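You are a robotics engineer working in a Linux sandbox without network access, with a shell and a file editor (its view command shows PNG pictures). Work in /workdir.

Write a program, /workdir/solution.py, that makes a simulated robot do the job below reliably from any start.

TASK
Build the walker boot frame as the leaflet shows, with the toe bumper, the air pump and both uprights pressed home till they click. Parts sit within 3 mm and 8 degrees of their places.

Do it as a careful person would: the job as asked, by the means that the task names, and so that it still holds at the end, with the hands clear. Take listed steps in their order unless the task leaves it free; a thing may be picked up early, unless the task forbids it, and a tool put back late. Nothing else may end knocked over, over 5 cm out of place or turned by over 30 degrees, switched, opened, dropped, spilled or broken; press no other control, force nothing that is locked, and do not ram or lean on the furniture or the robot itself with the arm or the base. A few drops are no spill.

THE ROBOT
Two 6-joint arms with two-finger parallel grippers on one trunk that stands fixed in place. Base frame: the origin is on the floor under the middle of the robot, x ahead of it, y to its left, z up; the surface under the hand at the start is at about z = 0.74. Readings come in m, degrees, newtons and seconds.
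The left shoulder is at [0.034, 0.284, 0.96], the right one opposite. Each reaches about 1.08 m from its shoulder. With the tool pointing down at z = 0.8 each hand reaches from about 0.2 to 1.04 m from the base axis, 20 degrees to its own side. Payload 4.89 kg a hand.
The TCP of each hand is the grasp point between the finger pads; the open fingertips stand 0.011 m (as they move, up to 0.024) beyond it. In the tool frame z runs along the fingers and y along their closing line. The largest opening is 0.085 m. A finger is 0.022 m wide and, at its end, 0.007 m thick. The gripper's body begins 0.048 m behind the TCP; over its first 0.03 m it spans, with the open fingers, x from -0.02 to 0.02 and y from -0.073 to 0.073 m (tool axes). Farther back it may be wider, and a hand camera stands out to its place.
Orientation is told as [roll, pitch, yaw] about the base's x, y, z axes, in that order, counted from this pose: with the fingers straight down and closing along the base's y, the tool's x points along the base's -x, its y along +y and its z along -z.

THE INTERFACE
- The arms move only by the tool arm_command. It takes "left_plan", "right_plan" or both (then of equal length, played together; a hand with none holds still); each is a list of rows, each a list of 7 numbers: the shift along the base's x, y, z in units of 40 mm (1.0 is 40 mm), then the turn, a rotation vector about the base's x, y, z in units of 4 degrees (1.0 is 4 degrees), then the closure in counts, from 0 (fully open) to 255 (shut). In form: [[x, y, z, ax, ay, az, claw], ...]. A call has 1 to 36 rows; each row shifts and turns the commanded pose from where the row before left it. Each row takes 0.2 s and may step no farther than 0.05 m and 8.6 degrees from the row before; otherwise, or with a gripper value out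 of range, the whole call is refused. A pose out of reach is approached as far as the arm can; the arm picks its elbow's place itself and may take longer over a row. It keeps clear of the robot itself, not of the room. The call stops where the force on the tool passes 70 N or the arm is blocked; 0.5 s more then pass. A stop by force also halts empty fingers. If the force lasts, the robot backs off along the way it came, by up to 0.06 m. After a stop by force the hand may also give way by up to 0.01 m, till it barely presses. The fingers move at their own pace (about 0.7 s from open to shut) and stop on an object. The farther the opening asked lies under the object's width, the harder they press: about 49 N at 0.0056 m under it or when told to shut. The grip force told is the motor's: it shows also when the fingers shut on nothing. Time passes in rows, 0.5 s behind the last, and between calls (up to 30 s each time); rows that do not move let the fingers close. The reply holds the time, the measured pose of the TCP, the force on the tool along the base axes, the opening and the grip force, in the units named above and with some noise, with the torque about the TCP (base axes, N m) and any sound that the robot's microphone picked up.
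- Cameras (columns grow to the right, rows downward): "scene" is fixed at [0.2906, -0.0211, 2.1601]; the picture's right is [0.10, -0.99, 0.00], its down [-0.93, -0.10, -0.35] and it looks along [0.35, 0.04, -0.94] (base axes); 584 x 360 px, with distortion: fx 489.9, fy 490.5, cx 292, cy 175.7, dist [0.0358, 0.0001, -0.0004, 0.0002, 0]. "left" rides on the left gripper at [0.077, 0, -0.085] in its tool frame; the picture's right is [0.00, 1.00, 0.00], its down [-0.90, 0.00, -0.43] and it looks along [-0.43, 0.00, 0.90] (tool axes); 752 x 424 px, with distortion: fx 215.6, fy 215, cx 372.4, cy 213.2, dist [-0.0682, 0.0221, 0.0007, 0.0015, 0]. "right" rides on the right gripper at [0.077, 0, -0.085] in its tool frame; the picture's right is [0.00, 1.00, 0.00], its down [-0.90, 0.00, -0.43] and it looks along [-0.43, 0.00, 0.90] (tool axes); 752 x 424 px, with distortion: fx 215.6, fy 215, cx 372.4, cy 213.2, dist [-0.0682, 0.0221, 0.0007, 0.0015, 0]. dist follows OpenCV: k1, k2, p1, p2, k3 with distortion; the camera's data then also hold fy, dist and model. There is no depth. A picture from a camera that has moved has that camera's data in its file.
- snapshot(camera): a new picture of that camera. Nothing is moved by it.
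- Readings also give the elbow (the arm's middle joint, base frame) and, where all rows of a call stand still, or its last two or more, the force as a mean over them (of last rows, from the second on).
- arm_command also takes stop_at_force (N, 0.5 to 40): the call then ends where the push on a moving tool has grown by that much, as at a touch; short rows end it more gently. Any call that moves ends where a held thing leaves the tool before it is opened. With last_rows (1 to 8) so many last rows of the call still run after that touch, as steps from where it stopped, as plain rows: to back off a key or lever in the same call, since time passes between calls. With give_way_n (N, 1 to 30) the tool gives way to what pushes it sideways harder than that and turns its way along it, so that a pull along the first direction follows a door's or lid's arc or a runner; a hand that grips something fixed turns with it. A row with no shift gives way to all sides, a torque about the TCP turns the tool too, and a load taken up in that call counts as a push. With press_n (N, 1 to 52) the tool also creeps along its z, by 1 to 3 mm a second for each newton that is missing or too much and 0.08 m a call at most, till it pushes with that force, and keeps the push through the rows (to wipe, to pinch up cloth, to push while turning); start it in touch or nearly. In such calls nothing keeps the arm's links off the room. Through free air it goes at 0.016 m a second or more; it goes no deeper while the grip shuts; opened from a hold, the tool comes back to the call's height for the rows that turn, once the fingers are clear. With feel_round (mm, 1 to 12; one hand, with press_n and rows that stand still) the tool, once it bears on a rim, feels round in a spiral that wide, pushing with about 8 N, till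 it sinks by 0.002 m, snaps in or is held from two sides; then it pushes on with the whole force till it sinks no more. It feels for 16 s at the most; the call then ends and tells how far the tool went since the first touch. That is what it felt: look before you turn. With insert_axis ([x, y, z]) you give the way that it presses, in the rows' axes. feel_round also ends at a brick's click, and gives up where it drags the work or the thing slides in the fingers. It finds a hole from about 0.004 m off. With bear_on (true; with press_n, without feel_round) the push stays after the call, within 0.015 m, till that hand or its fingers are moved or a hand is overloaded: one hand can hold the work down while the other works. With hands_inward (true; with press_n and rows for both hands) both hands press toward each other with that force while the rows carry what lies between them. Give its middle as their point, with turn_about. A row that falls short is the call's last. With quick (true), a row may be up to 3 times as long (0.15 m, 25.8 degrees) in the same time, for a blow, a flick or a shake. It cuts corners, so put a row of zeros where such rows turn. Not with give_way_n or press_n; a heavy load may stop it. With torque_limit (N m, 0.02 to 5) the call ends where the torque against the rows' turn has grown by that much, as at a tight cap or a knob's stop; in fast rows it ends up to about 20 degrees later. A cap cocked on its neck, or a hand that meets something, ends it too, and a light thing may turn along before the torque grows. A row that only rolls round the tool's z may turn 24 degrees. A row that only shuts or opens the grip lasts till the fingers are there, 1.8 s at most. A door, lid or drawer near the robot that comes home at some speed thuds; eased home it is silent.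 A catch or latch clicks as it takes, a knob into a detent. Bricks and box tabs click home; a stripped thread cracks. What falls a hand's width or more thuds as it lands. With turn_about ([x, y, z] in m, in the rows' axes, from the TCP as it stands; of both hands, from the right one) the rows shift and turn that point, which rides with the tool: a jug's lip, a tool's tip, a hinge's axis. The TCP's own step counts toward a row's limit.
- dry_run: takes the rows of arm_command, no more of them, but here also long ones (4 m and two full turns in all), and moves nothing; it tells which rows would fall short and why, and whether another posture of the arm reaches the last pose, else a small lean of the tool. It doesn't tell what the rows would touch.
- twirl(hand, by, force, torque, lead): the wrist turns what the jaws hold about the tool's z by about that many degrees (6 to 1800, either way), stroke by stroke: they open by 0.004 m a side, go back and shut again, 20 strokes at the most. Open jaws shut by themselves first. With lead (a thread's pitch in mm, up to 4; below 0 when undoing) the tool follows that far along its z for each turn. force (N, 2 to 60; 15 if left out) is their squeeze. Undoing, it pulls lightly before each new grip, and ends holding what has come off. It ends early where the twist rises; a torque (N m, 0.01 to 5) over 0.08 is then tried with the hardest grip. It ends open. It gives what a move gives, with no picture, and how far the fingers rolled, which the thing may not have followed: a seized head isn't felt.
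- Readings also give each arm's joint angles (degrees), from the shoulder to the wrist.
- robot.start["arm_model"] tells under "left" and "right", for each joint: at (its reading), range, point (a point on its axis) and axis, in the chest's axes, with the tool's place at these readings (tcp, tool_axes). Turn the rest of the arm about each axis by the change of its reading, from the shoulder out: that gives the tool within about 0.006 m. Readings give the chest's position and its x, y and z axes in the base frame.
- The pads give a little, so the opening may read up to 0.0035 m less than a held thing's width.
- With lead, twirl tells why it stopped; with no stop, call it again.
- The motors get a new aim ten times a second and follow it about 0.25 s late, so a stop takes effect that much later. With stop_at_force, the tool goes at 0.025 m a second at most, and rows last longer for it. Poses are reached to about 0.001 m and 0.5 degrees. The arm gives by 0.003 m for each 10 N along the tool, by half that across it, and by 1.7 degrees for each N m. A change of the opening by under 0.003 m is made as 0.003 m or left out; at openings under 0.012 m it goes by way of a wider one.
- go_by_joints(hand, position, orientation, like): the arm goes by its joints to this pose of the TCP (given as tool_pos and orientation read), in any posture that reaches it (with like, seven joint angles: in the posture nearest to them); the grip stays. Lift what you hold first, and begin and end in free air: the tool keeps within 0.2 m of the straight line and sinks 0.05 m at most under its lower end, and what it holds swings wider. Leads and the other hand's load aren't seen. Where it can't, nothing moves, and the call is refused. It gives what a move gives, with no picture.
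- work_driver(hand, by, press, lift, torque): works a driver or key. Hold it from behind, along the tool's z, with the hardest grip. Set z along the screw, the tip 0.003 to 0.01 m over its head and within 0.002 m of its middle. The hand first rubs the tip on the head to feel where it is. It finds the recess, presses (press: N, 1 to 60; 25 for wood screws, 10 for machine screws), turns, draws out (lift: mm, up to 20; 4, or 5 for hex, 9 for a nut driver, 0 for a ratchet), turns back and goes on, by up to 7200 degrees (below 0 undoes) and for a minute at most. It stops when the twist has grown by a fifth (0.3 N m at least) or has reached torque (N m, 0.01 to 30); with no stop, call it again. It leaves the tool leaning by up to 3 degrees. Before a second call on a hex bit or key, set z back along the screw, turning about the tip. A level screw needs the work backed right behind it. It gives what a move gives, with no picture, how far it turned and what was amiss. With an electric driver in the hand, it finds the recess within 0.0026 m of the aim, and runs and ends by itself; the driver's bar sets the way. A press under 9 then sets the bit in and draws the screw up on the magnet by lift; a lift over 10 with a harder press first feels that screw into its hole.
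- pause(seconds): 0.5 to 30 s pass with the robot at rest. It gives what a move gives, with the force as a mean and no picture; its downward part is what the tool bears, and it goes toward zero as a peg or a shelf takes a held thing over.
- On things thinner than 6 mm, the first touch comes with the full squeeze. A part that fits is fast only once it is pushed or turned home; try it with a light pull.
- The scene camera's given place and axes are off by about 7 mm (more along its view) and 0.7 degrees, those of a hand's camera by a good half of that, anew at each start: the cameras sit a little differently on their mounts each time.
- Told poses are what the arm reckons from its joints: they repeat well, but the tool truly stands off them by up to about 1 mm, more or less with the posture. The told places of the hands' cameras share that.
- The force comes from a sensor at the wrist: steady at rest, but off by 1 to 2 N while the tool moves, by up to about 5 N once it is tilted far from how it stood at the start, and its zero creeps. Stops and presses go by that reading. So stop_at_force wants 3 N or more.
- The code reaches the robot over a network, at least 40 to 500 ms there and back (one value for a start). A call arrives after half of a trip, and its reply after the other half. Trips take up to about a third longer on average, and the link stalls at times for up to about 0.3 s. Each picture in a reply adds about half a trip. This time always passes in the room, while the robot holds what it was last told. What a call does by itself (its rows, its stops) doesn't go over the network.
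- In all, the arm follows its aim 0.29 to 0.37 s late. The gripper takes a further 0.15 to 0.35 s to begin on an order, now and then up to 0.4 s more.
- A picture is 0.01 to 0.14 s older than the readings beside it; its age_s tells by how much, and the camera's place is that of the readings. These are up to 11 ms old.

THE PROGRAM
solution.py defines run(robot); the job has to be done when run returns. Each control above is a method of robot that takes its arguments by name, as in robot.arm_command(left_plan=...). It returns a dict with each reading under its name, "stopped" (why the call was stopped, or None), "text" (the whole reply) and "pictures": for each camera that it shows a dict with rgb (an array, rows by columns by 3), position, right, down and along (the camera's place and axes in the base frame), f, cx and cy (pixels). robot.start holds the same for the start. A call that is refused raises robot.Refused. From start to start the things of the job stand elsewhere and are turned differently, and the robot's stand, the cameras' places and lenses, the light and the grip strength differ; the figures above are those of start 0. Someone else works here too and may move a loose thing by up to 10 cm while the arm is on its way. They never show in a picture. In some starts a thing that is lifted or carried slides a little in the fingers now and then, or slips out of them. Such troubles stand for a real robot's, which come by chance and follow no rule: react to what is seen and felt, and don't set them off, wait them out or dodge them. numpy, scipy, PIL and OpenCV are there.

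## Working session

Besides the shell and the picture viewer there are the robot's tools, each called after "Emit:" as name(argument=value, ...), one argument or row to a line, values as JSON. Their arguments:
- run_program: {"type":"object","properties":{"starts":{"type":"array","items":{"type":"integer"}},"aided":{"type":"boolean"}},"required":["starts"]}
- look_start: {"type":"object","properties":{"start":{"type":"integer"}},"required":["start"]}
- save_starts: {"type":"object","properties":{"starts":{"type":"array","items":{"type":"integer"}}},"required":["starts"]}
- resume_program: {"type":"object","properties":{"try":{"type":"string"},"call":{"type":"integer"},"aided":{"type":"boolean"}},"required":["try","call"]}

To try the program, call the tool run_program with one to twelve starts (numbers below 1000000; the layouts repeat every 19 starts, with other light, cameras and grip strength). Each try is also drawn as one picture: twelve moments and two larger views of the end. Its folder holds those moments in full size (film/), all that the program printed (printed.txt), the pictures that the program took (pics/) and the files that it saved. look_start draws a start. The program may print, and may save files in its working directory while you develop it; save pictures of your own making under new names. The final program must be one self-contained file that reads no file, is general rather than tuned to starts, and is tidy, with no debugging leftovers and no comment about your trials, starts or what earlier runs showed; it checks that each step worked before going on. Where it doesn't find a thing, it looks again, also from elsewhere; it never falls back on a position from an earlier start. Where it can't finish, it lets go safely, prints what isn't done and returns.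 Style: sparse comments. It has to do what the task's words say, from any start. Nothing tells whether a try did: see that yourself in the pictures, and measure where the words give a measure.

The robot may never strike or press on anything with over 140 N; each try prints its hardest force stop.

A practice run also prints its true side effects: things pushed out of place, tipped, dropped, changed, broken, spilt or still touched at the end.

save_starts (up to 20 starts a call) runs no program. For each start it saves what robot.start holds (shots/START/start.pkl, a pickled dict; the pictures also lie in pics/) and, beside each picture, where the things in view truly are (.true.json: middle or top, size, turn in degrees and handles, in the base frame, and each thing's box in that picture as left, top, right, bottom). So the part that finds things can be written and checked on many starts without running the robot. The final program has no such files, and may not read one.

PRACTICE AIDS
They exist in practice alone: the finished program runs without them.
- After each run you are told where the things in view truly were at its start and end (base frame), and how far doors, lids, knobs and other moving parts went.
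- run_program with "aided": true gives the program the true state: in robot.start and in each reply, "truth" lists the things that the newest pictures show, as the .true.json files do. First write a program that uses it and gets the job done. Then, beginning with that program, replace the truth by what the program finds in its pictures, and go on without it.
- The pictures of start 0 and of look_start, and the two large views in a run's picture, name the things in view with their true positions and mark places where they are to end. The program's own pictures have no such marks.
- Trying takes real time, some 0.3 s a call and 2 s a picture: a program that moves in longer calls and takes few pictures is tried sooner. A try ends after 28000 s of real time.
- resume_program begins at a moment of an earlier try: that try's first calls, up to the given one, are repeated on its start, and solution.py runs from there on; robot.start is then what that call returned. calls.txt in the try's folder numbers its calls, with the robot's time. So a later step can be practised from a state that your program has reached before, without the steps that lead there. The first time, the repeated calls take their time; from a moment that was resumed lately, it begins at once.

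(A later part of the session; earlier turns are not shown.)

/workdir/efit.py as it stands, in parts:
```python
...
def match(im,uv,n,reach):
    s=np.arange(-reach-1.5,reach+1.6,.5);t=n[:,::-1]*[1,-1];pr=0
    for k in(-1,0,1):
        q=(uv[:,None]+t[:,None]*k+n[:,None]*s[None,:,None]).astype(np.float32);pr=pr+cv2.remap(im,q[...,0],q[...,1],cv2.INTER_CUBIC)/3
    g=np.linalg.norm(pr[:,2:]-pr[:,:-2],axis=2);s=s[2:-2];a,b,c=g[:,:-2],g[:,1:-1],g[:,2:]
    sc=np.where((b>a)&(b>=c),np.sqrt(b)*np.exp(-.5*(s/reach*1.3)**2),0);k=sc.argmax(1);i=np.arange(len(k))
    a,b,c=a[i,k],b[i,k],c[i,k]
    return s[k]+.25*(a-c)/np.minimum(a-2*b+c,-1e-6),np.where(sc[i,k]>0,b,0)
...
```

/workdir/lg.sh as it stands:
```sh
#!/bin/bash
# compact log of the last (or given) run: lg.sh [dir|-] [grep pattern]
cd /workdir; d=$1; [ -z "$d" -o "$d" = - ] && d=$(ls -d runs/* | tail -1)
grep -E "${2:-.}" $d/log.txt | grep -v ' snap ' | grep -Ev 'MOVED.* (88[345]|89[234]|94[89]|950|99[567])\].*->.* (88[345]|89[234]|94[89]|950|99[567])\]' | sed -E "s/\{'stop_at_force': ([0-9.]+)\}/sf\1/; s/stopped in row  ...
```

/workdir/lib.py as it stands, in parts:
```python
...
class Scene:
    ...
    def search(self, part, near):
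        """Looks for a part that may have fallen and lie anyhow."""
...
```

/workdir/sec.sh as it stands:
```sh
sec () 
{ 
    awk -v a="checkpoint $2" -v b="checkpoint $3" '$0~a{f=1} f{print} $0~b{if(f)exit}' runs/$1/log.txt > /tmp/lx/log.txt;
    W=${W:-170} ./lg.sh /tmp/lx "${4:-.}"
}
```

View /workdir/v/a.png

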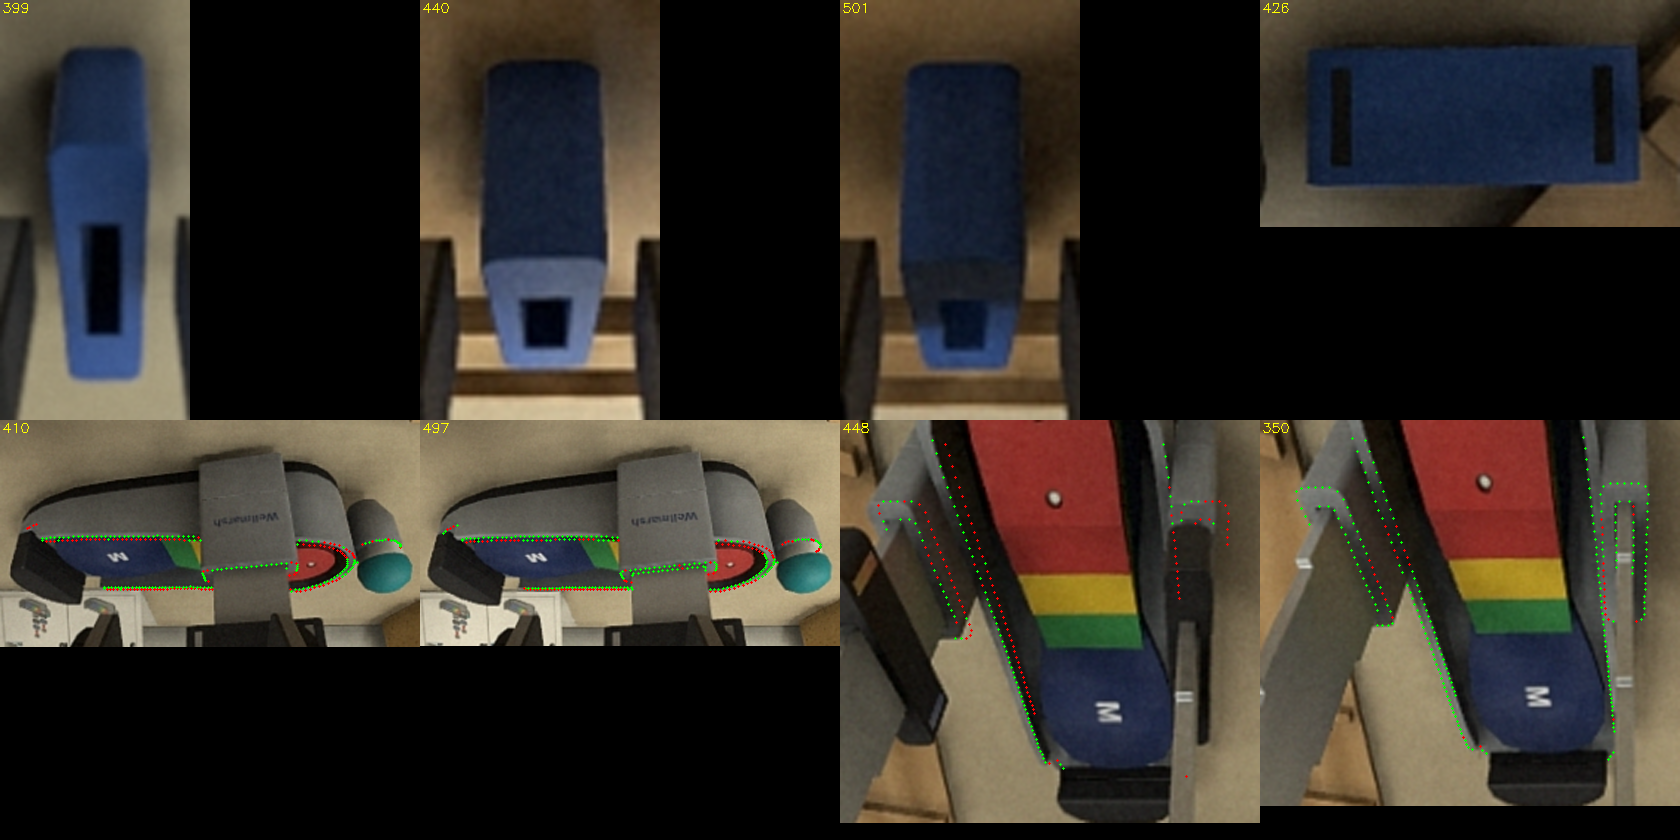

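```bash
cd /workdir && . sec.sh; for s in 1014 1015 1018 1017; do echo "=== $s"; W=160 sec 036_start$s 'shell' 'insole' | grep -v "^ find" | awk '/>> pick/{f=1} /recover|>> aim/{f=0} f' | grep -v "fit\[refit\] insole v\[[0-9]*\] " | head -34; done
```

```text
=== 1014
>> pick left insole [97.0 0 21.6][180.0 0 180.0] 
#58 t141.6 L n7 [-114.9 -223.7 -65.3][0 0 -15] c49 -> [710.6 -109.1 829.7] F[0.5 0 0.3] w68.3 g0.1 
#60 t144.2 L n1 [0.7 0.3 -38.3] c49 sf5 -> [711.2 -109.4 791.6] F[1.3 0.8 0.5] w68.3 g0.0 
 fit[refit] insole v[59, 61] sup0.91 n350 tinge1.00 d[-0.04 -0.05 -0.81 0.09 -0.03 0 0] [716.6 -13.2 757.3][0 0.1 -93.2]
#62 t145.9 L n1 [-0.3 -0.1 -12.3] c49 sf5 -> [711.3 -109.5 779.3] F[1.1 0.4 0.5] w68.3 g0.0 
#63 t148.3 L n3 [0 0.0 0] c96 -> [711.2 -109.3 779.0] F[0.4 0.4 0.1] w63.2 g0.0 LEFT-TOOL 
#64 t150.2 L n3 [0 0.0 0] c49 -> [711.1 -109.5 779.2] F[0.8 -0.1 0.2] w68.7 g0.1 
!! Trouble: the insole does not lie as it seemed.
>> pick left insole [97.0 0 21.6][180.0 0 180.0] 
#79 t181.2 R n17 [-166.1 -415.7 135.0][-37 14 -116] c75 -> [560.2 -481.3 1000.3] F[0.1 0.4 -0.2] w60.5 g0.0 
#80 t186.2 L n21 [150.5 -587.7 -170.8][0 0 -93] c49 -> [710.1 -107.8 829.0] F[0.2 0.7 0.3] w68.7 g0.1 
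#82 t188.8 L n1 [1.1 -0.8 -37.1] c49 sf5 -> [710.9 -108.0 792.1] F[0.8 -0.1 0.5] w68.7 g0.0 
 fit[refit] insole v[81, 83] sup0.91 n347 tinge1.00 d[0.07 -0.02 -0.03 0.11 -0.08 -0.04 0] [716.4 -12.9 757.7][0 0.1 -93.2]
#84 t190.5 L n1 [-0.2 -0.8 -12.9] c49 sf5 -> [711.3 -109.4 778.7] F[0.4 0 0.8] w68.7 g0.0 
#85 t192.8 L n3 [0 0.0 0] c96 -> [711.0 -109.2 779.0] F[1.4 -0.4 0.6] w56.4 g11.2 LEFT-TOOL 
#86 t194.1 L n1 [0 0.0 25.0] c96 -> [710.5 -109.0 803.8] F[0.7 0.3 -0.2] w53.0 g0.0 LEFT-TOOL 
 truth held foam insole in tool [-3.3 0.4 41.8] mine [-3.6 0 17.2] yaw-93.0 tilt0
 fit[grip] insole v[87] sup0.28 n121 tinge1.00 d[1.14 0.18 1.18 0.03 0.38 -0.02 -0.03] [716.6 -11.6 781.9][0.3 0.3 -93.1]
 fit[SLID] insole v[87] sup0.92 n128 tinge1.00 d[-1.66 -0.13 19.24 0.02 5.76 0.01 0.07] [716.6 -13.0 758.6][0.3 0.1 -93.2]
 slid by [-0.2 0.1 24.0 0 0.1 0]
#88 t197.9 L n12 [183.9 187.6 80.8][-0 0 15] c96 -> [894.4 78.7 884.9] F[0 -0.2 0.2] w53.0 g0.1 
>> pick left insole [97.0 0 21.6][180.0 0 180.0] 
#114 t240.5 L n29 [-25.3 -72.0 -37.1][-27 17 -211] c49 -> [711.3 -109.3 829.5] F[0.5 0.8 0.6] w69.4 g0.2 
#116 t243.1 L n1 [-0.3 0.6 -37.6] c49 sf5 -> [710.7 -109.0 791.1] F[0.6 0.5 1.2] w69.4 g0.1 
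 fit[refit] insole v[115, 117] sup0.91 n350 tinge1.00 d[-0.01 -0.02 -0.10 0.01 -0.03 0.01 0] [716.5 -12.7 757.5][0 0.1 -93.2]
#118 t244.7 L n1 [0.5 0 -12.4] c49 sf5 -> [711.4 -108.6 778.7] F[0.9 0.5 0.7] w69.4 g0.0 
#119 t246.5 L n3 [0 0.0 0] c96 -> [711.6 -109.0 780.1] F[0.4 -0.2 3.8] w54.1 g3.1 
#120 t247.5 L n1 [0 0.0 25.0] c96 -> [711.4 -108.6 803.4] F[-0.2 0.6 -0.5] w54.1 g2.5 
 truth held foam insole in tool [-3.6 0.2 17.3] mine [-4.2 0 17.2] yaw-93.0 tilt0
 fit[grip] insole v[121] sup0.79 n139 tinge1.00 d[0.25 0.21 1.95 -0.12 0.91 0.43 -0.04] [717.2 -12.8 782.0][-0.1 0.7 -93.3]
#122 t251.1 L n11 [183.4 187.6 58.4][-1 -0 15] c96 -> [894.7 79.2 861.5] F[0.9 -1.3 0] w54.1 g2.2 
=== 1015
>> pick left insole [97.0 0 21.6][180.0 0 180.0] 
#58 t149.5 L n7 [-112.6 -199.8 -64.6][0 0 -11] c49 -> [712.8 -86.4 829.3] F[0.6 0.6 -0.4] w68.4 g0.1 
#60 t152.5 L n1 [-0.1 0.7 -37.3] c49 sf5 -> [713.2 -84.6 792.3] F[0.3 -0.7 0.2] w68.4 g0.0 
 fit[refit] insole v[59, 61] sup0.93 n354 tinge1.00 d[0.19 0.18 -0.04 -0.04 -0.07 -0.07 0] [712.6 11.5 757.9][0.1 0 -89.5]
#62 t154.6 L n1 [-0.4 0.2 -12.4] c49 sf5 -> [712.5 -84.4 779.2] F[-0.4 0.7 0.1] w68.4 g0.0 
#63 t157.5 L n3 [0 0.0 0] c96 -> [712.7 -85.2 781.7] F[-1.5 0.2 5.7] w45.9 g7.3 
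#64 t159.8 L n1 [0 0.0 25.0] c96 -> [712.1 -84.7 804.3] F[0.2 0.4 -0.6] w53.3 g0.1 LEFT-TOOL 
 truth held foam insole in tool [-5.7 -2.2 42.1] mine [-4.5 0 17.0] yaw-89.0 tilt0
 fit[grip] insole v[65] sup0.16 n131 tinge1.00 d[0.97 0.38 1.13 -0.02 0.47 -0.10 -0.02] [712.1 12.3 782.9][0.2 0.3 -89.4]
 fit[SLID] insole v[65] sup0.92 n130 tinge1.00 d[-2.14 -0.07 15.96 0.01 5.80 -0.06 0.06] [711.3 10.5 759.2][0.1 -0.2 -89.1]
 slid by [-0.7 0.1 23.9 0 -0.1 -0.4]
#66 t164.0 L n12 [183.1 165.2 81.0][0 -0 11] c96 -> [895.2 80.6 885.7] F[-0.4 -0.4 0] w53.3 g0.1 
>> pick left insole [97.0 0 21.6][180.0 0 180.0] 
#92 t209.4 L n5 [-13.0 108.7 -28.2][-0 -0 31] c49 -> [711.9 -86.3 829.1] F[0 -0.7 -0.4] w69.2 g0.2 
#94 t212.4 L n1 [0 0.5 -37.6] c49 sf5 -> [711.7 -85.2 791.6] F[-0.3 0.4 -0.6] w69.2 g0.1 
 fit[refit] insole v[93, 95] sup0.93 n354 tinge1.00 d[0.11 -0.09 0.16 -0.04 -0.03 0 0] [711.4 10.8 758.0][0.1 -0.1 -89.2]
#96 t214.4 L n1 [0.2 -0.2 -11.9] c49 sf5 -> [712.5 -85.5 779.6] F[0.3 0.1 -0.1] w69.2 g0.1 
#97 t216.6 L n3 [0 0.0 0] c96 -> [712.4 -85.6 781.0] F[0.3 -0.7 2.9] w53.6 g2.4 
#98 t217.8 L n1 [0 0.0 25.0] c96 -> [712.2 -85.5 804.7] F[-0.1 0.1 -0.5] w53.6 g1.6 
 truth held foam insole in tool [-4.0 -1.9 18.8] mine [-4.2 0 17.6] yaw-89.0 tilt0
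 fit[grip] insole v[99] sup0.83 n144 tinge1.00 d[0.19 -0.03 1.38 -0.05 0.41 -0.45 -0.04] [711.2 11.0 782.3][0.1 0.2 -89.1]
#100 t221.6 L n11 [183.7 164.6 58.8][-0 -0 11] c96 -> [895.3 79.5 864.1] F[0.1 0.5 -0.5] w53.6 g1.6 
=== 1018
>> pick left insole [97.0 0 21.6][180.0 0 180.0] 
#58 t136.6 L n6 [-90.7 -179.4 -64.1][-0 0 -9] c49 -> [735.1 -65.6 829.6] F[0.5 -0.3 -0.1] w68.5 g0.1 
#60 t139.1 L n1 [0.5 0.5 -37.7] c49 sf5 -> [736.0 -64.6 791.8] F[0.4 -0.1 0.2] w68.5 g0.0 
 fit[refit] insole v[59, 61] sup0.91 n357 tinge1.00 d[0.06 -0.07 0.08 0.18 -0.07 -0.02 0] [730.4 31.6 758.4][0.1 0.2 -87.2]
#62 t140.5 L n1 [-0.3 -0.1 -12.2] c49 sf5 -> [735.6 -64.9 779.7] F[-0.1 -0.3 -0.2] w68.5 g0.1 
#63 t143.1 L n3 [0 0.0 0] c96 -> [735.7 -65.2 779.8] F[-0.1 -0.3 -0.2] w62.7 g0.0 LEFT-TOOL 
#64 t144.9 L n3 [0 0.0 0] c49 -> [735.7 -65.2 779.9] F[0.5 -0.4 -0.2] w68.5 g0.1 
!! Trouble: the insole does not lie as it seemed.
>> pick left insole [97.0 0 21.6][180.0 0 180.0] 
#79 t173.3 R n17 [-184.8 -456.4 135.4][-36 13 -116] c75 -> [559.5 -480.2 1000.5] F[-0.2 1.1 0.1] w60.5 g0.1 
#80 t177.8 L n19 [176.8 -545.1 -170.4][0 -0 -87] c49 -> [737.0 -64.8 828.5] F[0.3 0.4 0] w68.5 g0.1 
#82 t180.3 L n1 [-0.9 0.6 -38.1][-0 1 0] c49 sf5 -> [736.4 -64.8 790.7] F[0.3 -1.0 0] w68.5 g0.0 
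 fit[refit] insole v[81, 83] sup0.91 n350 tinge1.00 d[-0.01 0.03 0.67 0.16 -0.07 0 0] [729.9 32.0 758.3][0.1 0.1 -86.7]
#84 t181.8 L n1 [-0.5 -0.3 -10.8] c49 sf5 -> [735.7 -64.2 780.1] F[0.4 -0.1 0.4] w68.5 g0.0 
#85 t183.5 L n3 [0 0.0 0] c96 -> [735.3 -64.4 781.1] F[0.3 -0.9 2.6] w54.4 g2.1 
#86 t184.5 L n1 [0 0.0 25.0] c96 -> [736.0 -64.7 805.5] F[0.4 -0.2 -0.5] w54.1 g2.4 
 truth held foam insole in tool [-4.2 0.1 19.6] mine [-4.6 0 18.0] yaw-87.0 tilt0
 fit[grip] insole v[87] sup0.77 n132 tinge1.00 d[0.69 0.21 1.32 -0.15 0.41 -0.08 -0.04] [730.4 32.3 782.7][0 0.3 -86.6]
#88 t187.6 L n10 [159.1 143.3 57.9][-0 -0 9] c96 -> [894.3 78.7 863.6] F[0 -0.8 -0.5] w54.1 g2.1 
>> pick left insole [92.3 0 23.7][180.0 14.0 180.0] 
#145 t289.7 L n6 [-25.7 9.5 3.8][26 2 12] c49 -> [894.8 73.2 868.2] F[-0.6 -0.1 -0.4] w68.5 g0.1 
#147 t292.2 L n1 [0.7 0.8 -38.5] c49 sf5 -> [895.1 74.0 829.7] F[-0.6 0.1 -0.2] w68.5 g0.1 
 fit[refit] insole v[146, 148] sup0.72 n420 tinge0.97 d[0.09 0.05 0.40 0.24 -0.11 -0.02 0] [875.1 166.7 811.1][1.2 10.1 -77.5]
#149 t293.6 L n1 [0.3 0 -11.4] c49 sf5 -> [896.0 73.6 817.9] F[-0.2 -0.3 0.1] w68.5 g0.0 
#150 t296.5 L n3 [0 0.0 0] c96 -> [895.7 73.6 817.5] F[-0.6 0.1 -0.3] w55.2 g4.5 LEFT-TOOL 
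#151 t298.0 L n1 [0 0.0 34.6] c96 -> [896.0 73.6 852.2] F[-0.5 0 -1.6] w53.6 g0.2 LEFT-TOOL 
 truth held foam insole in tool [-1.2 0.1 55.3] mine [-3.2 0 20.7] yaw-77.0 tilt10
!! Trouble: the insole is not in the fingers.
>> pick left insole [92.3 0 23.7][180.0 14.0 180.0] 
#176 t335.6 L n6 [-26.4 9.6 4.8][27 2 12] c49 -> [894.7 74.4 868.1] F[0.1 0.4 -0.4] w68.8 g0.2 
#178 t338.1 L n1 [1.2 0.6 -38.3] c49 sf5 -> [895.8 74.9 829.7] F[-0.4 -0.3 -0.9] w68.8 g0.1 
 fit[refit] insole v[177, 179] sup0.74 n419 tinge0.97 d[0.06 0.04 0.53 0.28 -0.08 -0.06 0] [875.1 167.7 811.5][1.2 10.2 -77.1]
#180 t339.5 L n1 [0.3 0 -11.5] c49 sf5 -> [896.6 75.0 818.0] F[-0.3 0.1 -0.1] w68.8 g0.1 
#181 t341.7 L n3 [0 0.0 0] c96 -> [896.1 74.9 817.7] F[-0.4 0.1 -0.2] w62.7 g0.0 LEFT-TOOL 
=== 1017
>> pick left insole [97.0 0 21.6][180.0 0 180.0] 
#58 t137.6 L n7 [-113.2 -214.2 -65.5][0 1 -10] c49 -> [713.2 -101.4 829.1] F[0.1 0.7 -0.5] w68.4 g0.0 
#60 t140.0 L n1 [-0.6 -0.1 -37.7] c49 sf5 -> [712.5 -101.3 791.6] F[-0.2 0.5 0.2] w68.4 g0.1 
 fit[refit] insole v[59, 61] sup0.94 n356 tinge1.00 d[0.06 -0.06 -0.64 0.24 0 -0.01 0] [708.8 -4.6 757.8][0 0.2 -88.2]
#62 t141.5 L n1 [-0.1 -0.3 -12.6] c49 sf5 -> [712.4 -101.4 778.9] F[-0.1 0.6 0.4] w68.4 g0.1 
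#63 t143.4 L n3 [0 0.0 0] c96 -> [712.6 -101.9 780.9] F[-0.7 0.4 3.6] w51.3 g4.1 
#64 t144.4 L n1 [0 0.0 25.0] c96 -> [712.3 -102.0 803.4] F[-0.1 0.5 -1.1] w50.7 g3.4 
 truth held foam insole in tool [-4.2 2.1 18.4] mine [-4.3 0 17.6] yaw-88.0 tilt0
 fit[grip] insole v[65] sup0.82 n128 tinge1.00 d[0.85 -0.31 2.31 -0.20 0.04 0.14 -0.03] [708.8 -4.3 780.6][0.3 0.2 -88.2]
#66 t147.8 L n11 [182.6 179.6 58.1][-0 0 10] c96 -> [894.6 77.6 861.6] F[-0.3 0.8 -0.6] w50.7 g2.9 
```

```bash
cd /workdir && python - <<'E'
import glob,re
for d in sorted(glob.glob('runs/0[23]*')):
    try: L=open(d+'/log.txt').read().split('\n')
    except: continue
    for i,l in enumerate(L):
        m=re.match(r'>> pick (\w+) (insole|\w+ wedge) \[(\S+) \S+ (\S+)\]\[\S+ (\S+)',l)
        if m and m[2]=='insole':
            out=[]
            for k in L[i+1:i+40]:
                if k.startswith('>> ') and 'pick' not in k: break
                n=re.match(r'#\d+ t\S+ \w n(\d+) \[(\S+) (\S+) (\S+)\].* c(\d+) .*-> \[\S+ \S+ (\S+)\] F\[\S+ \S+ (\S+)\].* w(\S+) g(\S+) (\S*)',k)
                if n and int(n[5])>70: out.append(f"c{n[5]} z{n[6]} F{n[7]} w{n[8]} g{n[9]} {n[10][:4]}")
                n=re.search(r'fit\[grip\].* d\[\S+ \S+ (\S+) \S+ (\S+)',k)
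                if n: out.append(f'dz{n[1]} pitch{n[2]}')
            print(d[5:],m[3],m[5],' | '.join(out[:4]))
E
```

```text
028_start1 94.0 0.0 c92 z780.2 F-0.2 w55.2 g2 LEFT | c92 z805.1 F-0.5 w55.2 g1  | dz0.65 pitch0.94 | c92 z862.4 F-0.3 w55.2 g1 
029_start1008 94.0 0.0 c92 z781.2 F2.5 w52.4 g2.7  | c92 z804.5 F-0.6 w52.1 g2.3  | dz0.57 pitch0.54 | c92 z863.9 F0.1 w52.1 g1.5 
029_start1010 91.6 7.0 c92 z780.9 F2.1 w54.7 g2.0  | c92 z805.3 F0.2 w54.7 g0.8  | dz1.00 pitch0.67 | c92 z863.1 F1.2 w54.7 g0.7 
029_start1012 94.0 0.0 c92 z780.1 F1.1 w54.7 g0.5  | c92 z804.5 F-0.2 w54.7 g1.7  | dz0.22 pitch0.47 | c92 z862.8 F-0.3 w54.7 g0.8 
029_start1013 94.0 0.0 c92 z779.4 F2.0 w55.2 g2.0  | c92 z804.0 F-0.7 w55.2 g1.3  | dz0.59 pitch0.03 | c92 z861.9 F-0.4 w55.2 g1.7 
029_start1020 94.0 0.0 c92 z779.4 F2.9 w53.0 g2.1  | c92 z803.7 F-0.9 w53.0 g2.4  | dz0.84 pitch0.58 | c92 z861.6 F0.2 w53.0 g1.3 
032_start1009 94.0 0.0 c96 z778.9 F0.4 w53.6 g1.9 LEFT | c96 z803.8 F-0.3 w53.6 g2.5  | dz0.54 pitch0.69 | c96 z862.0 F0.4 w53.6 g1.8 
032_start1030 94.0 0.0 c96 z778.9 F0.3 w53.6 g1.6 LEFT | c96 z803.5 F-0.6 w53.6 g1.6  | dz1.10 pitch0.40 | c96 z862.1 F-0.1 w53.6 g2.2 
032_start1039 94.0 0.0 c96 z778.7 F0.8 w53.9 g2.1 LEFT | c96 z803.5 F-0.2 w53.9 g1.6  | dz0.12 pitch0.62 | c96 z862.4 F0.0 w53.9 g1.9 
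033_start1027 97.0 0.0 c96 z780.6 F3.8 w51.7 g3.5  | c96 z803.8 F-0.7 w51.7 g2.9  | dz1.64 pitch-0.01 | c96 z893.3 F-0.9 w51.7 g3.5 
033_start1039 97.0 0.0 c96 z780.6 F1.8 w52.8 g7.0  | c96 z804.4 F-0.4 w53.9 g1.9  | dz0.62 pitch0.49 | c96 z893.5 F-0.2 w53.9 g2.3 
036_start1014 97.0 0.0 c96 z779.0 F0.1 w63.2 g0.0 LEFT
036_start1014 97.0 0.0 c75 z1000.3 F-0.2 w60.5 g0.0  | c96 z779.0 F0.6 w56.4 g11.2 LEFT | c96 z803.8 F-0.2 w53.0 g0.0 LEFT | dz1.18 pitch0.38
036_start1014 97.0 0.0 c96 z780.1 F3.8 w54.1 g3.1  | c96 z803.4 F-0.5 w54.1 g2.5  | dz1.95 pitch0.91 | c96 z861.5 F0.0 w54.1 g2.2 
036_start1015 97.0 0.0 c96 z781.7 F5.7 w45.9 g7.3  | c96 z804.3 F-0.6 w53.3 g0.1 LEFT | dz1.13 pitch0.47 | c96 z885.7 F0.0 w53.3 g0.1 
036_start1015 97.0 0.0 c96 z781.0 F2.9 w53.6 g2.4  | c96 z804.7 F-0.5 w53.6 g1.6  | dz1.38 pitch0.41 | c96 z864.1 F-0.5 w53.6 g1.6 
036_start1016 97.0 0.0 c96 z778.6 F0.3 w54.0 g4.6 LEFT | c96 z803.4 F-0.1 w53.6 g2.1  | dz0.26 pitch0.60 | c96 z861.4 F0.1 w53.6 g2.3 
036_start1017 97.0 0.0 c96 z780.9 F3.6 w51.3 g4.1  | c96 z803.4 F-1.1 w50.7 g3.4  | dz2.31 pitch0.04 | c96 z861.6 F-0.6 w50.7 g2.9 
036_start1018 97.0 0.0 c96 z779.8 F-0.2 w62.7 g0.0 LEFT
036_start1018 97.0 0.0 c75 z1000.5 F0.1 w60.5 g0.1  | c96 z781.1 F2.6 w54.4 g2.1  | c96 z805.5 F-0.5 w54.1 g2.4  | dz1.32 pitch0.41
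036_start1018 92.3 14.0 c96 z817.5 F-0.3 w55.2 g4.5 LEFT | c96 z852.2 F-1.6 w53.6 g0.2 LEFT
036_start1018 92.3 14.0 c96 z817.7 F-0.2 w62.7 g0.0 LEFT
036_start1018 92.3 14.0 c96 z819.0 F2.2 w54.1 g1.9  | c96 z852.4 F-1.0 w53.6 g0.4  | dz0.82 pitch0.20 | c96 z865.0 F-1.4 w53.6 g0.8 
036_start1019 97.0 0.0 c96 z780.3 F2.8 w53.9 g1.9  | c96 z803.9 F-0.4 w53.9 g1.3  | dz1.34 pitch0.58 | c96 z862.1 F-0.4 w53.9 g1.4 
036_start1021 97.0 0.0 c96 z779.3 F0.7 w54.0 g2.2 LEFT | c96 z803.8 F-1.0 w53.7 g1.5  | dz1.16 pitch0.58 | c96 z862.7 F-0.1 w53.7 g1.7 
036_start1022 97.0 0.0 c96 z779.2 F1.3 w54.3 g2.2  | c96 z804.0 F-0.8 w54.0 g1.6  | dz1.23 pitch0.26 | c96 z860.8 F-0.7 w54.0 g1.8 
```

```bash
cd /workdir && . sec.sh; f(){ grep -v "^ find" | grep -v "fit\[\(refit\|refresh\)"; }; echo 1015; W=150 ./lg.sh runs/036_start1015 | grep -B12 -A5 "slid by \[-14.5" | f; echo 1019; W=150 sec 036_start1019 'far upright' 'near upright' | f | grep -v "^#.* c75 " | head -62
```

```text
1015
>> fit_part near upright
>> pick left near upright [131.2 0 13.0][180.0 -45.0 180.0] 
#269 t498.3 L n22 [-153.6 89.7 -123.2][-72 66 56] c105 -> [747.8 220.2 825.1] F[0 -0.5 -0.2] w50.0 g0.0 
#271 t501.4 L n1 [-0.3 -4.8 -38.9] c105 sf5 -> [747.0 215.5 786.0] F[-0.3 0.2 -0.4] w50.0 g0.0 
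#273 t503.4 L n1 [0.2 -0.1 -11.6] c105 sf5 -> [747.0 215.6 773.7] F[0.1 -0.2 -0.5] w50.0 g0.3 
#274 t506.2 L n3 [0 0.0 0] c165 -> [747.0 215.7 773.9] F[0.3 -0.8 -0.1] w38.1 g40.8 
#275 t507.4 L n1 [0 0.0 25.0] c165 -> [746.8 215.6 799.7] F[-0.7 -0.3 -1.1] w38.1 g1.5 
 truth held boot upright in tool [-10.3 0.8 43.9] mine [8.4 0 25.6] yaw1.0 tilt90
 fit[grip] far upright v[276] sup0.41 n122 tinge0.96 d[-1.35 0.64 0.82 0.11 0.12 -0.34 -0.08] [748.4 84.5 785.0][-0.1 -0.1 90.6]
 fit[SLID] far upright v[276] sup0.75 n120 tinge0.99 d[-5.23 -0.13 3.98 0.12 1.05 -0.06 -0.01] [750.7 84.1 759.4][-0.4 -3.0 91.3]
 slid by [-14.5 0 15.1 0.7 -2.8 -0.7]
#277 t509.1 L n26 [47.6 -108.6 201.7][71 -63 -59] c165 -> [747.8 215.1 806.1] F[-0.3 -0.7 -0.8] w30.0 g0.0 LEFT-TOOL 
!! Trouble: the left arm was stopped: stopped in row 1 (left hand): the held thing left the tool; the commanded pose is now the measured one.
>> recover 
#278 t510.3 L n1 [0 0.0 30.0] c165 -> [747.5 215.3 835.8] F[-0.4 0 -2.0] w30.0 g0.2 
 truth held boot upright in tool [-35.7 1.8 69.0] mine [-6.8 -0.3 41.1] yaw1.0 tilt90
1019
== checkpoint far upright call 232
>> fit_part near upright
>> pick left near upright [131.2 0 13.0][180.0 -45.0 180.0] 
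#233 t440.9 L n22 [-142.5 77.5 -123.6][-72 67 55] c105 -> [759.3 207.2 824.3] F[0.8 -0.2 -1.3] w50.5 g0.0 
#235 t444.3 L n1 [-0.3 -0.4 -38.0] c105 sf5 -> [758.2 207.1 786.7] F[0.9 -0.4 -0.9] w50.5 g0.1 
#237 t446.4 L n1 [0.2 -0.4 -12.2] c105 sf5 -> [758.0 206.5 773.5] F[1.2 -0.1 -1.2] w50.5 g0.1 
#238 t448.6 L n3 [0 0.0 0] c165 -> [758.0 206.6 773.8] F[1.7 -0.4 -0.9] w38.1 g32.1 
#239 t449.8 L n1 [0 0.0 25.0] c165 -> [758.9 206.2 798.5] F[0.9 0.1 -2.5] w38.1 g31.7 
 truth held boot upright in tool [7.7 -0.3 26.3] mine [8.1 0 25.4] yaw0.0 tilt90
 fit[grip] far upright v[240] sup0.77 n122 tinge0.99 d[-0.36 0.29 0.09 0.23 -0.12 -0.24 -0.01] [758.0 76.0 785.2][-0.1 -0.3 89.8]
#241 t453.3 L n27 [55.0 -95.8 199.0][71 -67 -57] c165 -> [759.7 201.5 1016.3] F[1.2 -0.1 -1.3] w29.1 g0.0 LEFT-TOOL {'heard': 'thud'} 
!! Trouble: the left arm was stopped: stopped in row 10 (left hand): the held thing left the tool; the commanded pose is now the measured one.
>> recover 
#242 t454.5 L n1 [0 0.0 30.0] c165 -> [759.7 201.6 1046.3] F[0.4 -0.4 -1.5] w29.1 g0.0 
 truth MOVED boot upright [759 183 785]0/90 -> [764 171 761]-3/90
#244 t457.2 L n3 [0 0.0 0] c105 -> [759.6 201.4 1046.3] F[0.5 -0.6 -1.3] w50.5 g0.0 
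>> check_shell 
>> retrieve near upright
>> search near upright 
>> work_out near upright 
 fit[work_out] far upright v[248, 250, 252, 254, 256] sup0.75 n902 tinge1.00 d[-0.02 0 0.02 -0.06 0 0.03 0] [757.6 63.5 760.8][0 0.1 86.6]
<< work_out [757.6 63.5 760.8][0 0.1 86.6] sup0.75 n902
>> fit_part near upright
>> pick left near upright [131.2 0 13.0][180.0 -45.0 180.0] 
#257 t483.3 L n17 [7.3 103.5 -43.3][-63 -13 -23] c105 -> [765.7 193.8 823.4] F[1.2 -0.1 -1.0] w50.5 g0.0 
#259 t486.5 L n1 [-0.6 0.4 -37.6] c105 sf5 -> [765.0 193.7 785.9] F[0.8 -0.3 -1.3] w50.5 g0.0 
#261 t488.6 L n1 [0.2 0.2 -11.7] c105 sf5 -> [765.1 193.7 774.4] F[0.9 -0.3 -1.3] w50.5 g0.1 
#262 t490.6 L n3 [0 0.0 0] c165 -> [765.2 193.7 774.5] F[1.5 -0.3 -1.2] w38.1 g31.7 
#263 t491.8 L n1 [0 0.0 25.0] c165 -> [764.9 193.8 799.2] F[1.1 0 -1.6] w38.1 g0.0 
 truth held boot upright in tool [-10.6 -1.4 42.9] mine [7.1 0 25.8] yaw-2.0 tilt90
 fit[grip] far upright v[264] sup0.31 n122 tinge0.95 d[-0.69 0.37 0.46 0 -0.19 0.11 -0.07] [756.7 64.2 784.1][-0.1 -0.5 86.7]
 fit[SLID] far upright v[264] sup0.68 n122 tinge1.00 d[-6.21 -0.27 2.39 0.20 3.30 -0.04 0] [760.0 63.1 759.1][-0.4 -2.0 87.8]
 slid by [-15.3 -0.6 16.8 1.0 -1.7 -0.5]
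#265 t493.6 L n26 [26.9 -88.2 199.2][69 -66 -56] c165 -> [764.8 193.7 805.8] F[0.5 -0.5 -1.0] w29.5 g0.1 LEFT-TOOL 
!! Trouble: the left arm was stopped: stopped in row 1 (left hand): the held thing left the tool; the commanded pose is now the measured one.
>> recover 
#266 t494.8 L n1 [0 0.0 30.0] c165 -> [764.7 194.0 835.3] F[0.7 -0.2 -1.6] w29.5 g0.1 
 truth held boot upright in tool [-36.2 -1.7 68.8] mine [-8.7 -0.9 42.8] yaw-2.0 tilt90
#268 t497.6 L n3 [0 0.0 0] c105 -> [764.7 193.9 835.5] F[1.1 -0.1 -0.9] w49.6 g0.0 
>> check_shell 
>> retrieve near upright
>> search near upright 
>> work_out near upright 
 fit[work_out] far upright v[272, 274, 276, 278, 280] sup0.71 n807 tinge1.00 d[0.10 -0.15 -1.84 -0.03 0.02 -0.01 0] [760.2 64.6 760.8][0 0.0 87.7]
<< work_out [760.2 64.7 762.7][-172.5 0.1 87.7] sup0.78 n853
>> fit_part near upright
>> pick left near upright [131.2 0 13.0][180.0 -45.0 180.0] 
#281 t522.9 L n2 [12.4 15.7 13.1][0 8 -2] c105 -> [773.8 194.8 825.7] F[0.7 0.1 -1.1] w49.6 g0.0 
#283 t526.2 L n1 [-5.2 0.1 -38.3] c105 sf5 -> [769.0 194.7 786.7] F[0.8 -0.2 -0.6] w49.6 g0.1 
#285 t528.3 L n1 [-1.9 0.3 -13.7] c105 sf5 -> [767.4 195.1 773.2] F[0.9 0 -1.1] w49.6 g0.1 
#286 t530.4 L n3 [0 0.0 0] c165 -> [767.4 195.1 773.2] F[0.4 0 -0.5] w38.4 g30.8 
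#287 t531.6 L n1 [0 0.0 25.0] c165 -> [767.3 195.1 798.1] F[1.3 -0.1 -2.3] w38.4 g31.2 
 truth held boot upright in tool [8.9 -0.1 26.1] mine [7.6 0 25.9] yaw-2.0 tilt90
 fit[grip] far upright v[288] sup0.72 n122 tinge0.98 d[-0.65 0.14 -0.16 0.20 1.06 0.01 -0.01] [760.7 64.8 787.3][7.4 1.0 88.1]
#289 t538.9 L n27 [46.4 -84.9 197.9][67 -75 -59] c165 -> [813.0 109.7 997.1] F[0.6 -0.8 -0.2] w38.4 g31.1 
>> aim left near upright
#290 t540.0 L n1 [0.7 0.5 -1.1] c165 sf8 -> [814.5 110.8 995.1] F[0.4 -1.6 -0.7] w38.4 g31.2 
 truth held boot upright in tool [7.8 0 25.5] mine [7.2 0.1 25.6] yaw-85.0 tilt1
 fit[grip] far upright v[291] sup0.74 n122 tinge0.77 d[0.14 -0.09 -0.07 0.20 -0.06 0.21 -0.01] [828.1 114.8 864.5][161.6 -89.8 -149.6]
#292 t542.6 L n1 [-0.5 0 -23.7] c165 sf8 -> [813.9 111.1 971.6] F[0.1 -1.0 -0.1] w38.4 g30.8 
 truth MOVED boot upright [827 114 972]-85/1 -> [946 139 893]-78/0
 truth held boot upright in tool [8.5 -0.4 25.0] mine [7.4 0 25.5] yaw-85.0 tilt1
```

```bash
cd /workdir && . sec.sh; f(){ grep -v "^ find" | grep -v "fit\[\(refit\|refresh\|work_out\)" | grep -v "^#.* c75 "; };  W=150 sec 036_start1019 'far narrow' 'zzz' | f | grep -E "^(!!|<<|>> (pick|put|lay)| truth MOVED.*narrow|#.*LEFT| fit\[(fit_post|aim))" | head -60; echo; W=150 sec 036_start1022 'far tip' 'zzz' | grep -E "^(!!|<<|>> (pick|put|lay)| truth (MOVED|held).*tip|#.*LEFT| fit\[(work_out|refit\] far tip))" | head -40
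```

```text
>> pick right near narrow guide [-4.1 0 29.5][180.0 15.0 180.0] 
>> put_down right 
>> pick left near narrow guide [-17.7 0 28.3][180.0 40.0 180.0] 
 truth MOVED narrow strap guide [721 46 787]90/0 -> [946 139 949]102/0
 truth MOVED narrow strap guide [946 139 949]102/0 -> [720 47 762]90/0
 truth MOVED narrow strap guide [720 47 762]90/0 -> [946 139 949]102/0
 truth MOVED narrow strap guide [946 139 949]102/0 -> [720 47 762]90/0
 truth MOVED narrow strap guide [720 47 762]90/0 -> [946 139 949]102/0
#474 t886.3 L n13 [101.6 66.1 259.4][-0 -0 12] c231 -> [720.4 64.4 1046.7] F[0.4 -0.2 -1.2] w8.1 g0.0 LEFT-TOOL {'heard': 'thud'} 
!! Trouble: the left arm was stopped: stopped in row 9 (left hand): the held thing left the tool; the commanded pose is now the measured one.
 truth MOVED narrow strap guide [720 47 787]90/0 -> [946 139 949]102/0
 truth MOVED narrow strap guide [946 139 949]102/0 -> [722 54 783]151/90
 truth MOVED narrow strap guide [722 54 783]151/90 -> [946 139 949]102/0
 truth MOVED narrow strap guide [946 139 949]102/0 -> [723 54 783]-29/90
 truth MOVED narrow strap guide [723 54 783]-29/90 -> [946 139 949]102/0
 truth MOVED narrow strap guide [946 139 949]102/0 -> [723 54 783]-29/90
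 truth MOVED narrow strap guide [723 54 783]-29/90 -> [946 139 949]102/0
 truth MOVED narrow strap guide [946 139 949]102/0 -> [723 54 783]-29/90
 truth MOVED narrow strap guide [723 54 783]-29/90 -> [946 139 949]102/0
 truth MOVED narrow strap guide [946 139 949]102/0 -> [723 54 783]-29/90
 truth MOVED narrow strap guide [723 54 783]-29/90 -> [946 139 949]102/0
 truth MOVED narrow strap guide [946 139 949]102/0 -> [723 54 783]-29/90
 truth MOVED narrow strap guide [723 54 783]-29/90 -> [946 139 949]102/0
 truth MOVED narrow strap guide [946 139 949]102/0 -> [723 54 783]-29/90
<< work_out [715.9 41.8 782.5][26.3 -89.8 -145.7] sup0.77 n419
>> pick left near narrow guide [-17.7 0 28.3][180.0 40.0 180.0] 
 truth MOVED narrow strap guide [723 54 783]-29/90 -> [946 139 949]102/0
 truth MOVED narrow strap guide [946 139 949]102/0 -> [723 54 783]-29/90
 truth MOVED narrow strap guide [723 54 783]-29/90 -> [946 139 949]102/0
 truth MOVED narrow strap guide [946 139 949]102/0 -> [723 54 783]-29/90
 truth MOVED narrow strap guide [723 54 783]-29/90 -> [946 139 949]102/0
#498 t933.4 L n24 [112.8 91.6 235.2][-89 11 39] c231 -> [716.2 41.7 1053.5] F[-0.6 -1.1 1.1] w8.4 g0.1 LEFT-TOOL {'heard': 'thud'} 
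!! Trouble: the left arm was stopped: stopped in row 8 (left hand): the held thing left the tool; the commanded pose is now the measured one.
 truth MOVED narrow strap guide [723 53 808]-21/90 -> [946 139 949]102/0
 truth MOVED narrow strap guide [946 139 949]102/0 -> [781 112 755]58/103
 truth MOVED narrow strap guide [781 112 755]58/103 -> [946 139 949]102/0
 truth MOVED narrow strap guide [946 139 949]102/0 -> [781 112 755]58/103
 truth MOVED narrow strap guide [781 112 755]58/103 -> [946 139 949]102/0
 truth MOVED narrow strap guide [946 139 949]102/0 -> [781 112 755]58/103
 truth MOVED narrow strap guide [781 112 755]58/103 -> [946 139 949]102/0
 truth MOVED narrow strap guide [946 139 949]102/0 -> [781 112 755]58/103
 truth MOVED narrow strap guide [781 112 755]58/103 -> [946 139 949]102/0
 truth MOVED narrow strap guide [946 139 949]102/0 -> [781 112 755]58/103
 truth MOVED narrow strap guide [781 112 755]58/103 -> [946 139 949]102/0
 truth MOVED narrow strap guide [946 139 949]102/0 -> [781 112 755]58/103
 truth MOVED narrow strap guide [781 112 755]58/103 -> [946 139 949]102/0
 truth MOVED narrow strap guide [946 139 949]102/0 -> [781 112 755]58/103
<< work_out [769.3 119.5 757.1][100.8 8.3 58.4] sup0.78 n491
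>> pick left near narrow guide [0 14.9 28.9][180.0 -45.0 -90.0] 
!! Trouble: the left arm finds no free way.
 truth MOVED narrow strap guide [781 112 755]58/103 -> [946 139 949]102/0
 truth MOVED narrow strap guide [946 139 949]102/0 -> [781 112 755]58/103
 truth MOVED narrow strap guide [781 112 755]58/103 -> [946 139 949]102/0
 truth MOVED narrow strap guide [946 139 949]102/0 -> [781 112 755]58/103
 truth MOVED narrow strap guide [781 112 755]58/103 -> [946 139 949]102/0
 truth MOVED narrow strap guide [946 139 949]102/0 -> [781 112 755]58/103
 truth MOVED narrow strap guide [781 112 755]58/103 -> [946 139 949]102/0
 truth MOVED narrow strap guide [946 139 949]102/0 -> [781 112 755]58/103
 truth MOVED narrow strap guide [781 112 755]58/103 -> [946 139 949]102/0
 truth MOVED narrow strap guide [946 139 949]102/0 -> [781 112 755]58/103

>> pick right near tip [0 4.1 27.2][180.0 15.0 90.0] 
 fit[refit] far tip v[469] sup0.84 n52 tinge1.00 d[2.75 -0.24 -2.41 -0.05 -0.03 0.91 0] [997.8 -209.7 737.6][0 0 77.0]
 fit[refit] far tip v[469, 471] sup0.67 n105 tinge0.98 d[0.14 -0.01 -2.09 -0.06 -0.03 1.42 0] [998.0 -209.7 737.9][0 0 78.4]
 truth held upright tip in tool [1.2 -0.4 13.2] mine [-0.3 0 15.6] yaw-103.0 tilt0
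>> put_down right 
 truth held upright tip in tool [-0.2 0.8 14.2] mine [-0.7 0.7 15.3] yaw89.0 tilt1
 truth MOVED upright tip [720 38 786]89/1 -> [946 140 996]102/0
>> pick left near tip [-17.7 0 28.3][180.0 40.0 180.0] 
 truth MOVED upright tip [946 140 996]102/0 -> [719 38 760]90/0
 truth MOVED upright tip [719 38 760]90/0 -> [946 140 996]102/0
 fit[refit] far tip v[484] sup0.85 n54 tinge-0.90 d[-0.24 -1.56 -1.10 0.05 0.01 0.36 0] [718.7 36.6 747.0][0 0 -89.4]
 truth MOVED upright tip [946 140 996]102/0 -> [719 38 760]90/0
 truth MOVED upright tip [719 38 760]90/0 -> [946 140 996]102/0
 fit[refit] far tip v[484, 486] sup0.78 n85 tinge-0.71 d[0.06 0.18 -0.89 0.04 0.02 -0.25 0] [718.8 36.8 747.2][0 0 -89.7]
 truth held upright tip in tool [-2.6 0.8 22.3] mine [-2.9 0 24.2] yaw90.0 tilt0
 truth MOVED upright tip [720 38 785]90/0 -> [946 140 996]102/0
#491 t788.6 L n13 [102.3 77.2 259.8][0 -0 11] c231 -> [803.5 117.1 1060.0] F[-1.7 -1.8 0.8] w6.8 g0.0 LEFT-TOOL {'heard': 'thud'} 
!! Trouble: the left arm was stopped: stopped in row 13 (left hand): the held thing left the tool; the commanded pose is now the measured one.
 truth MOVED upright tip [946 140 996]102/0 -> [793 95 748]-71/90
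 truth MOVED upright tip [793 95 748]-71/90 -> [946 140 996]102/0
 truth MOVED upright tip [946 140 996]102/0 -> [793 95 748]-71/90
 truth MOVED upright tip [793 95 748]-71/90 -> [946 140 996]102/0
 truth MOVED upright tip [946 140 996]102/0 -> [793 95 748]-71/90
 truth MOVED upright tip [793 95 748]-71/90 -> [946 140 996]102/0
 truth MOVED upright tip [946 140 996]102/0 -> [793 95 748]-71/90
 truth MOVED upright tip [793 95 748]-71/90 -> [946 140 996]102/0
 truth MOVED upright tip [946 140 996]102/0 -> [793 95 748]-71/90
 truth MOVED upright tip [793 95 748]-71/90 -> [946 140 996]102/0
 truth MOVED upright tip [946 140 996]102/0 -> [793 95 748]-71/90
 truth MOVED upright tip [793 95 748]-71/90 -> [946 140 996]102/0
<< seated False
 truth MOVED upright tip [946 140 996]102/0 -> [793 95 748]-71/90
 truth MOVED upright tip [793 95 748]-71/90 -> [946 140 996]102/0
 truth MOVED upright tip [946 140 996]102/0 -> [793 95 748]-71/90
 truth MOVED upright tip [793 95 748]-71/90 -> [946 140 996]102/0
 truth MOVED upright tip [946 140 996]102/0 -> [793 95 748]-71/90
 truth MOVED upright tip [793 95 748]-71/90 -> [946 140 996]102/0
 truth MOVED upright tip [946 140 996]102/0 -> [793 95 748]-71/90
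 truth MOVED upright tip [793 95 748]-71/90 -> [946 140 996]102/0
 truth MOVED upright tip [946 140 996]102/0 -> [793 95 748]-71/90
```

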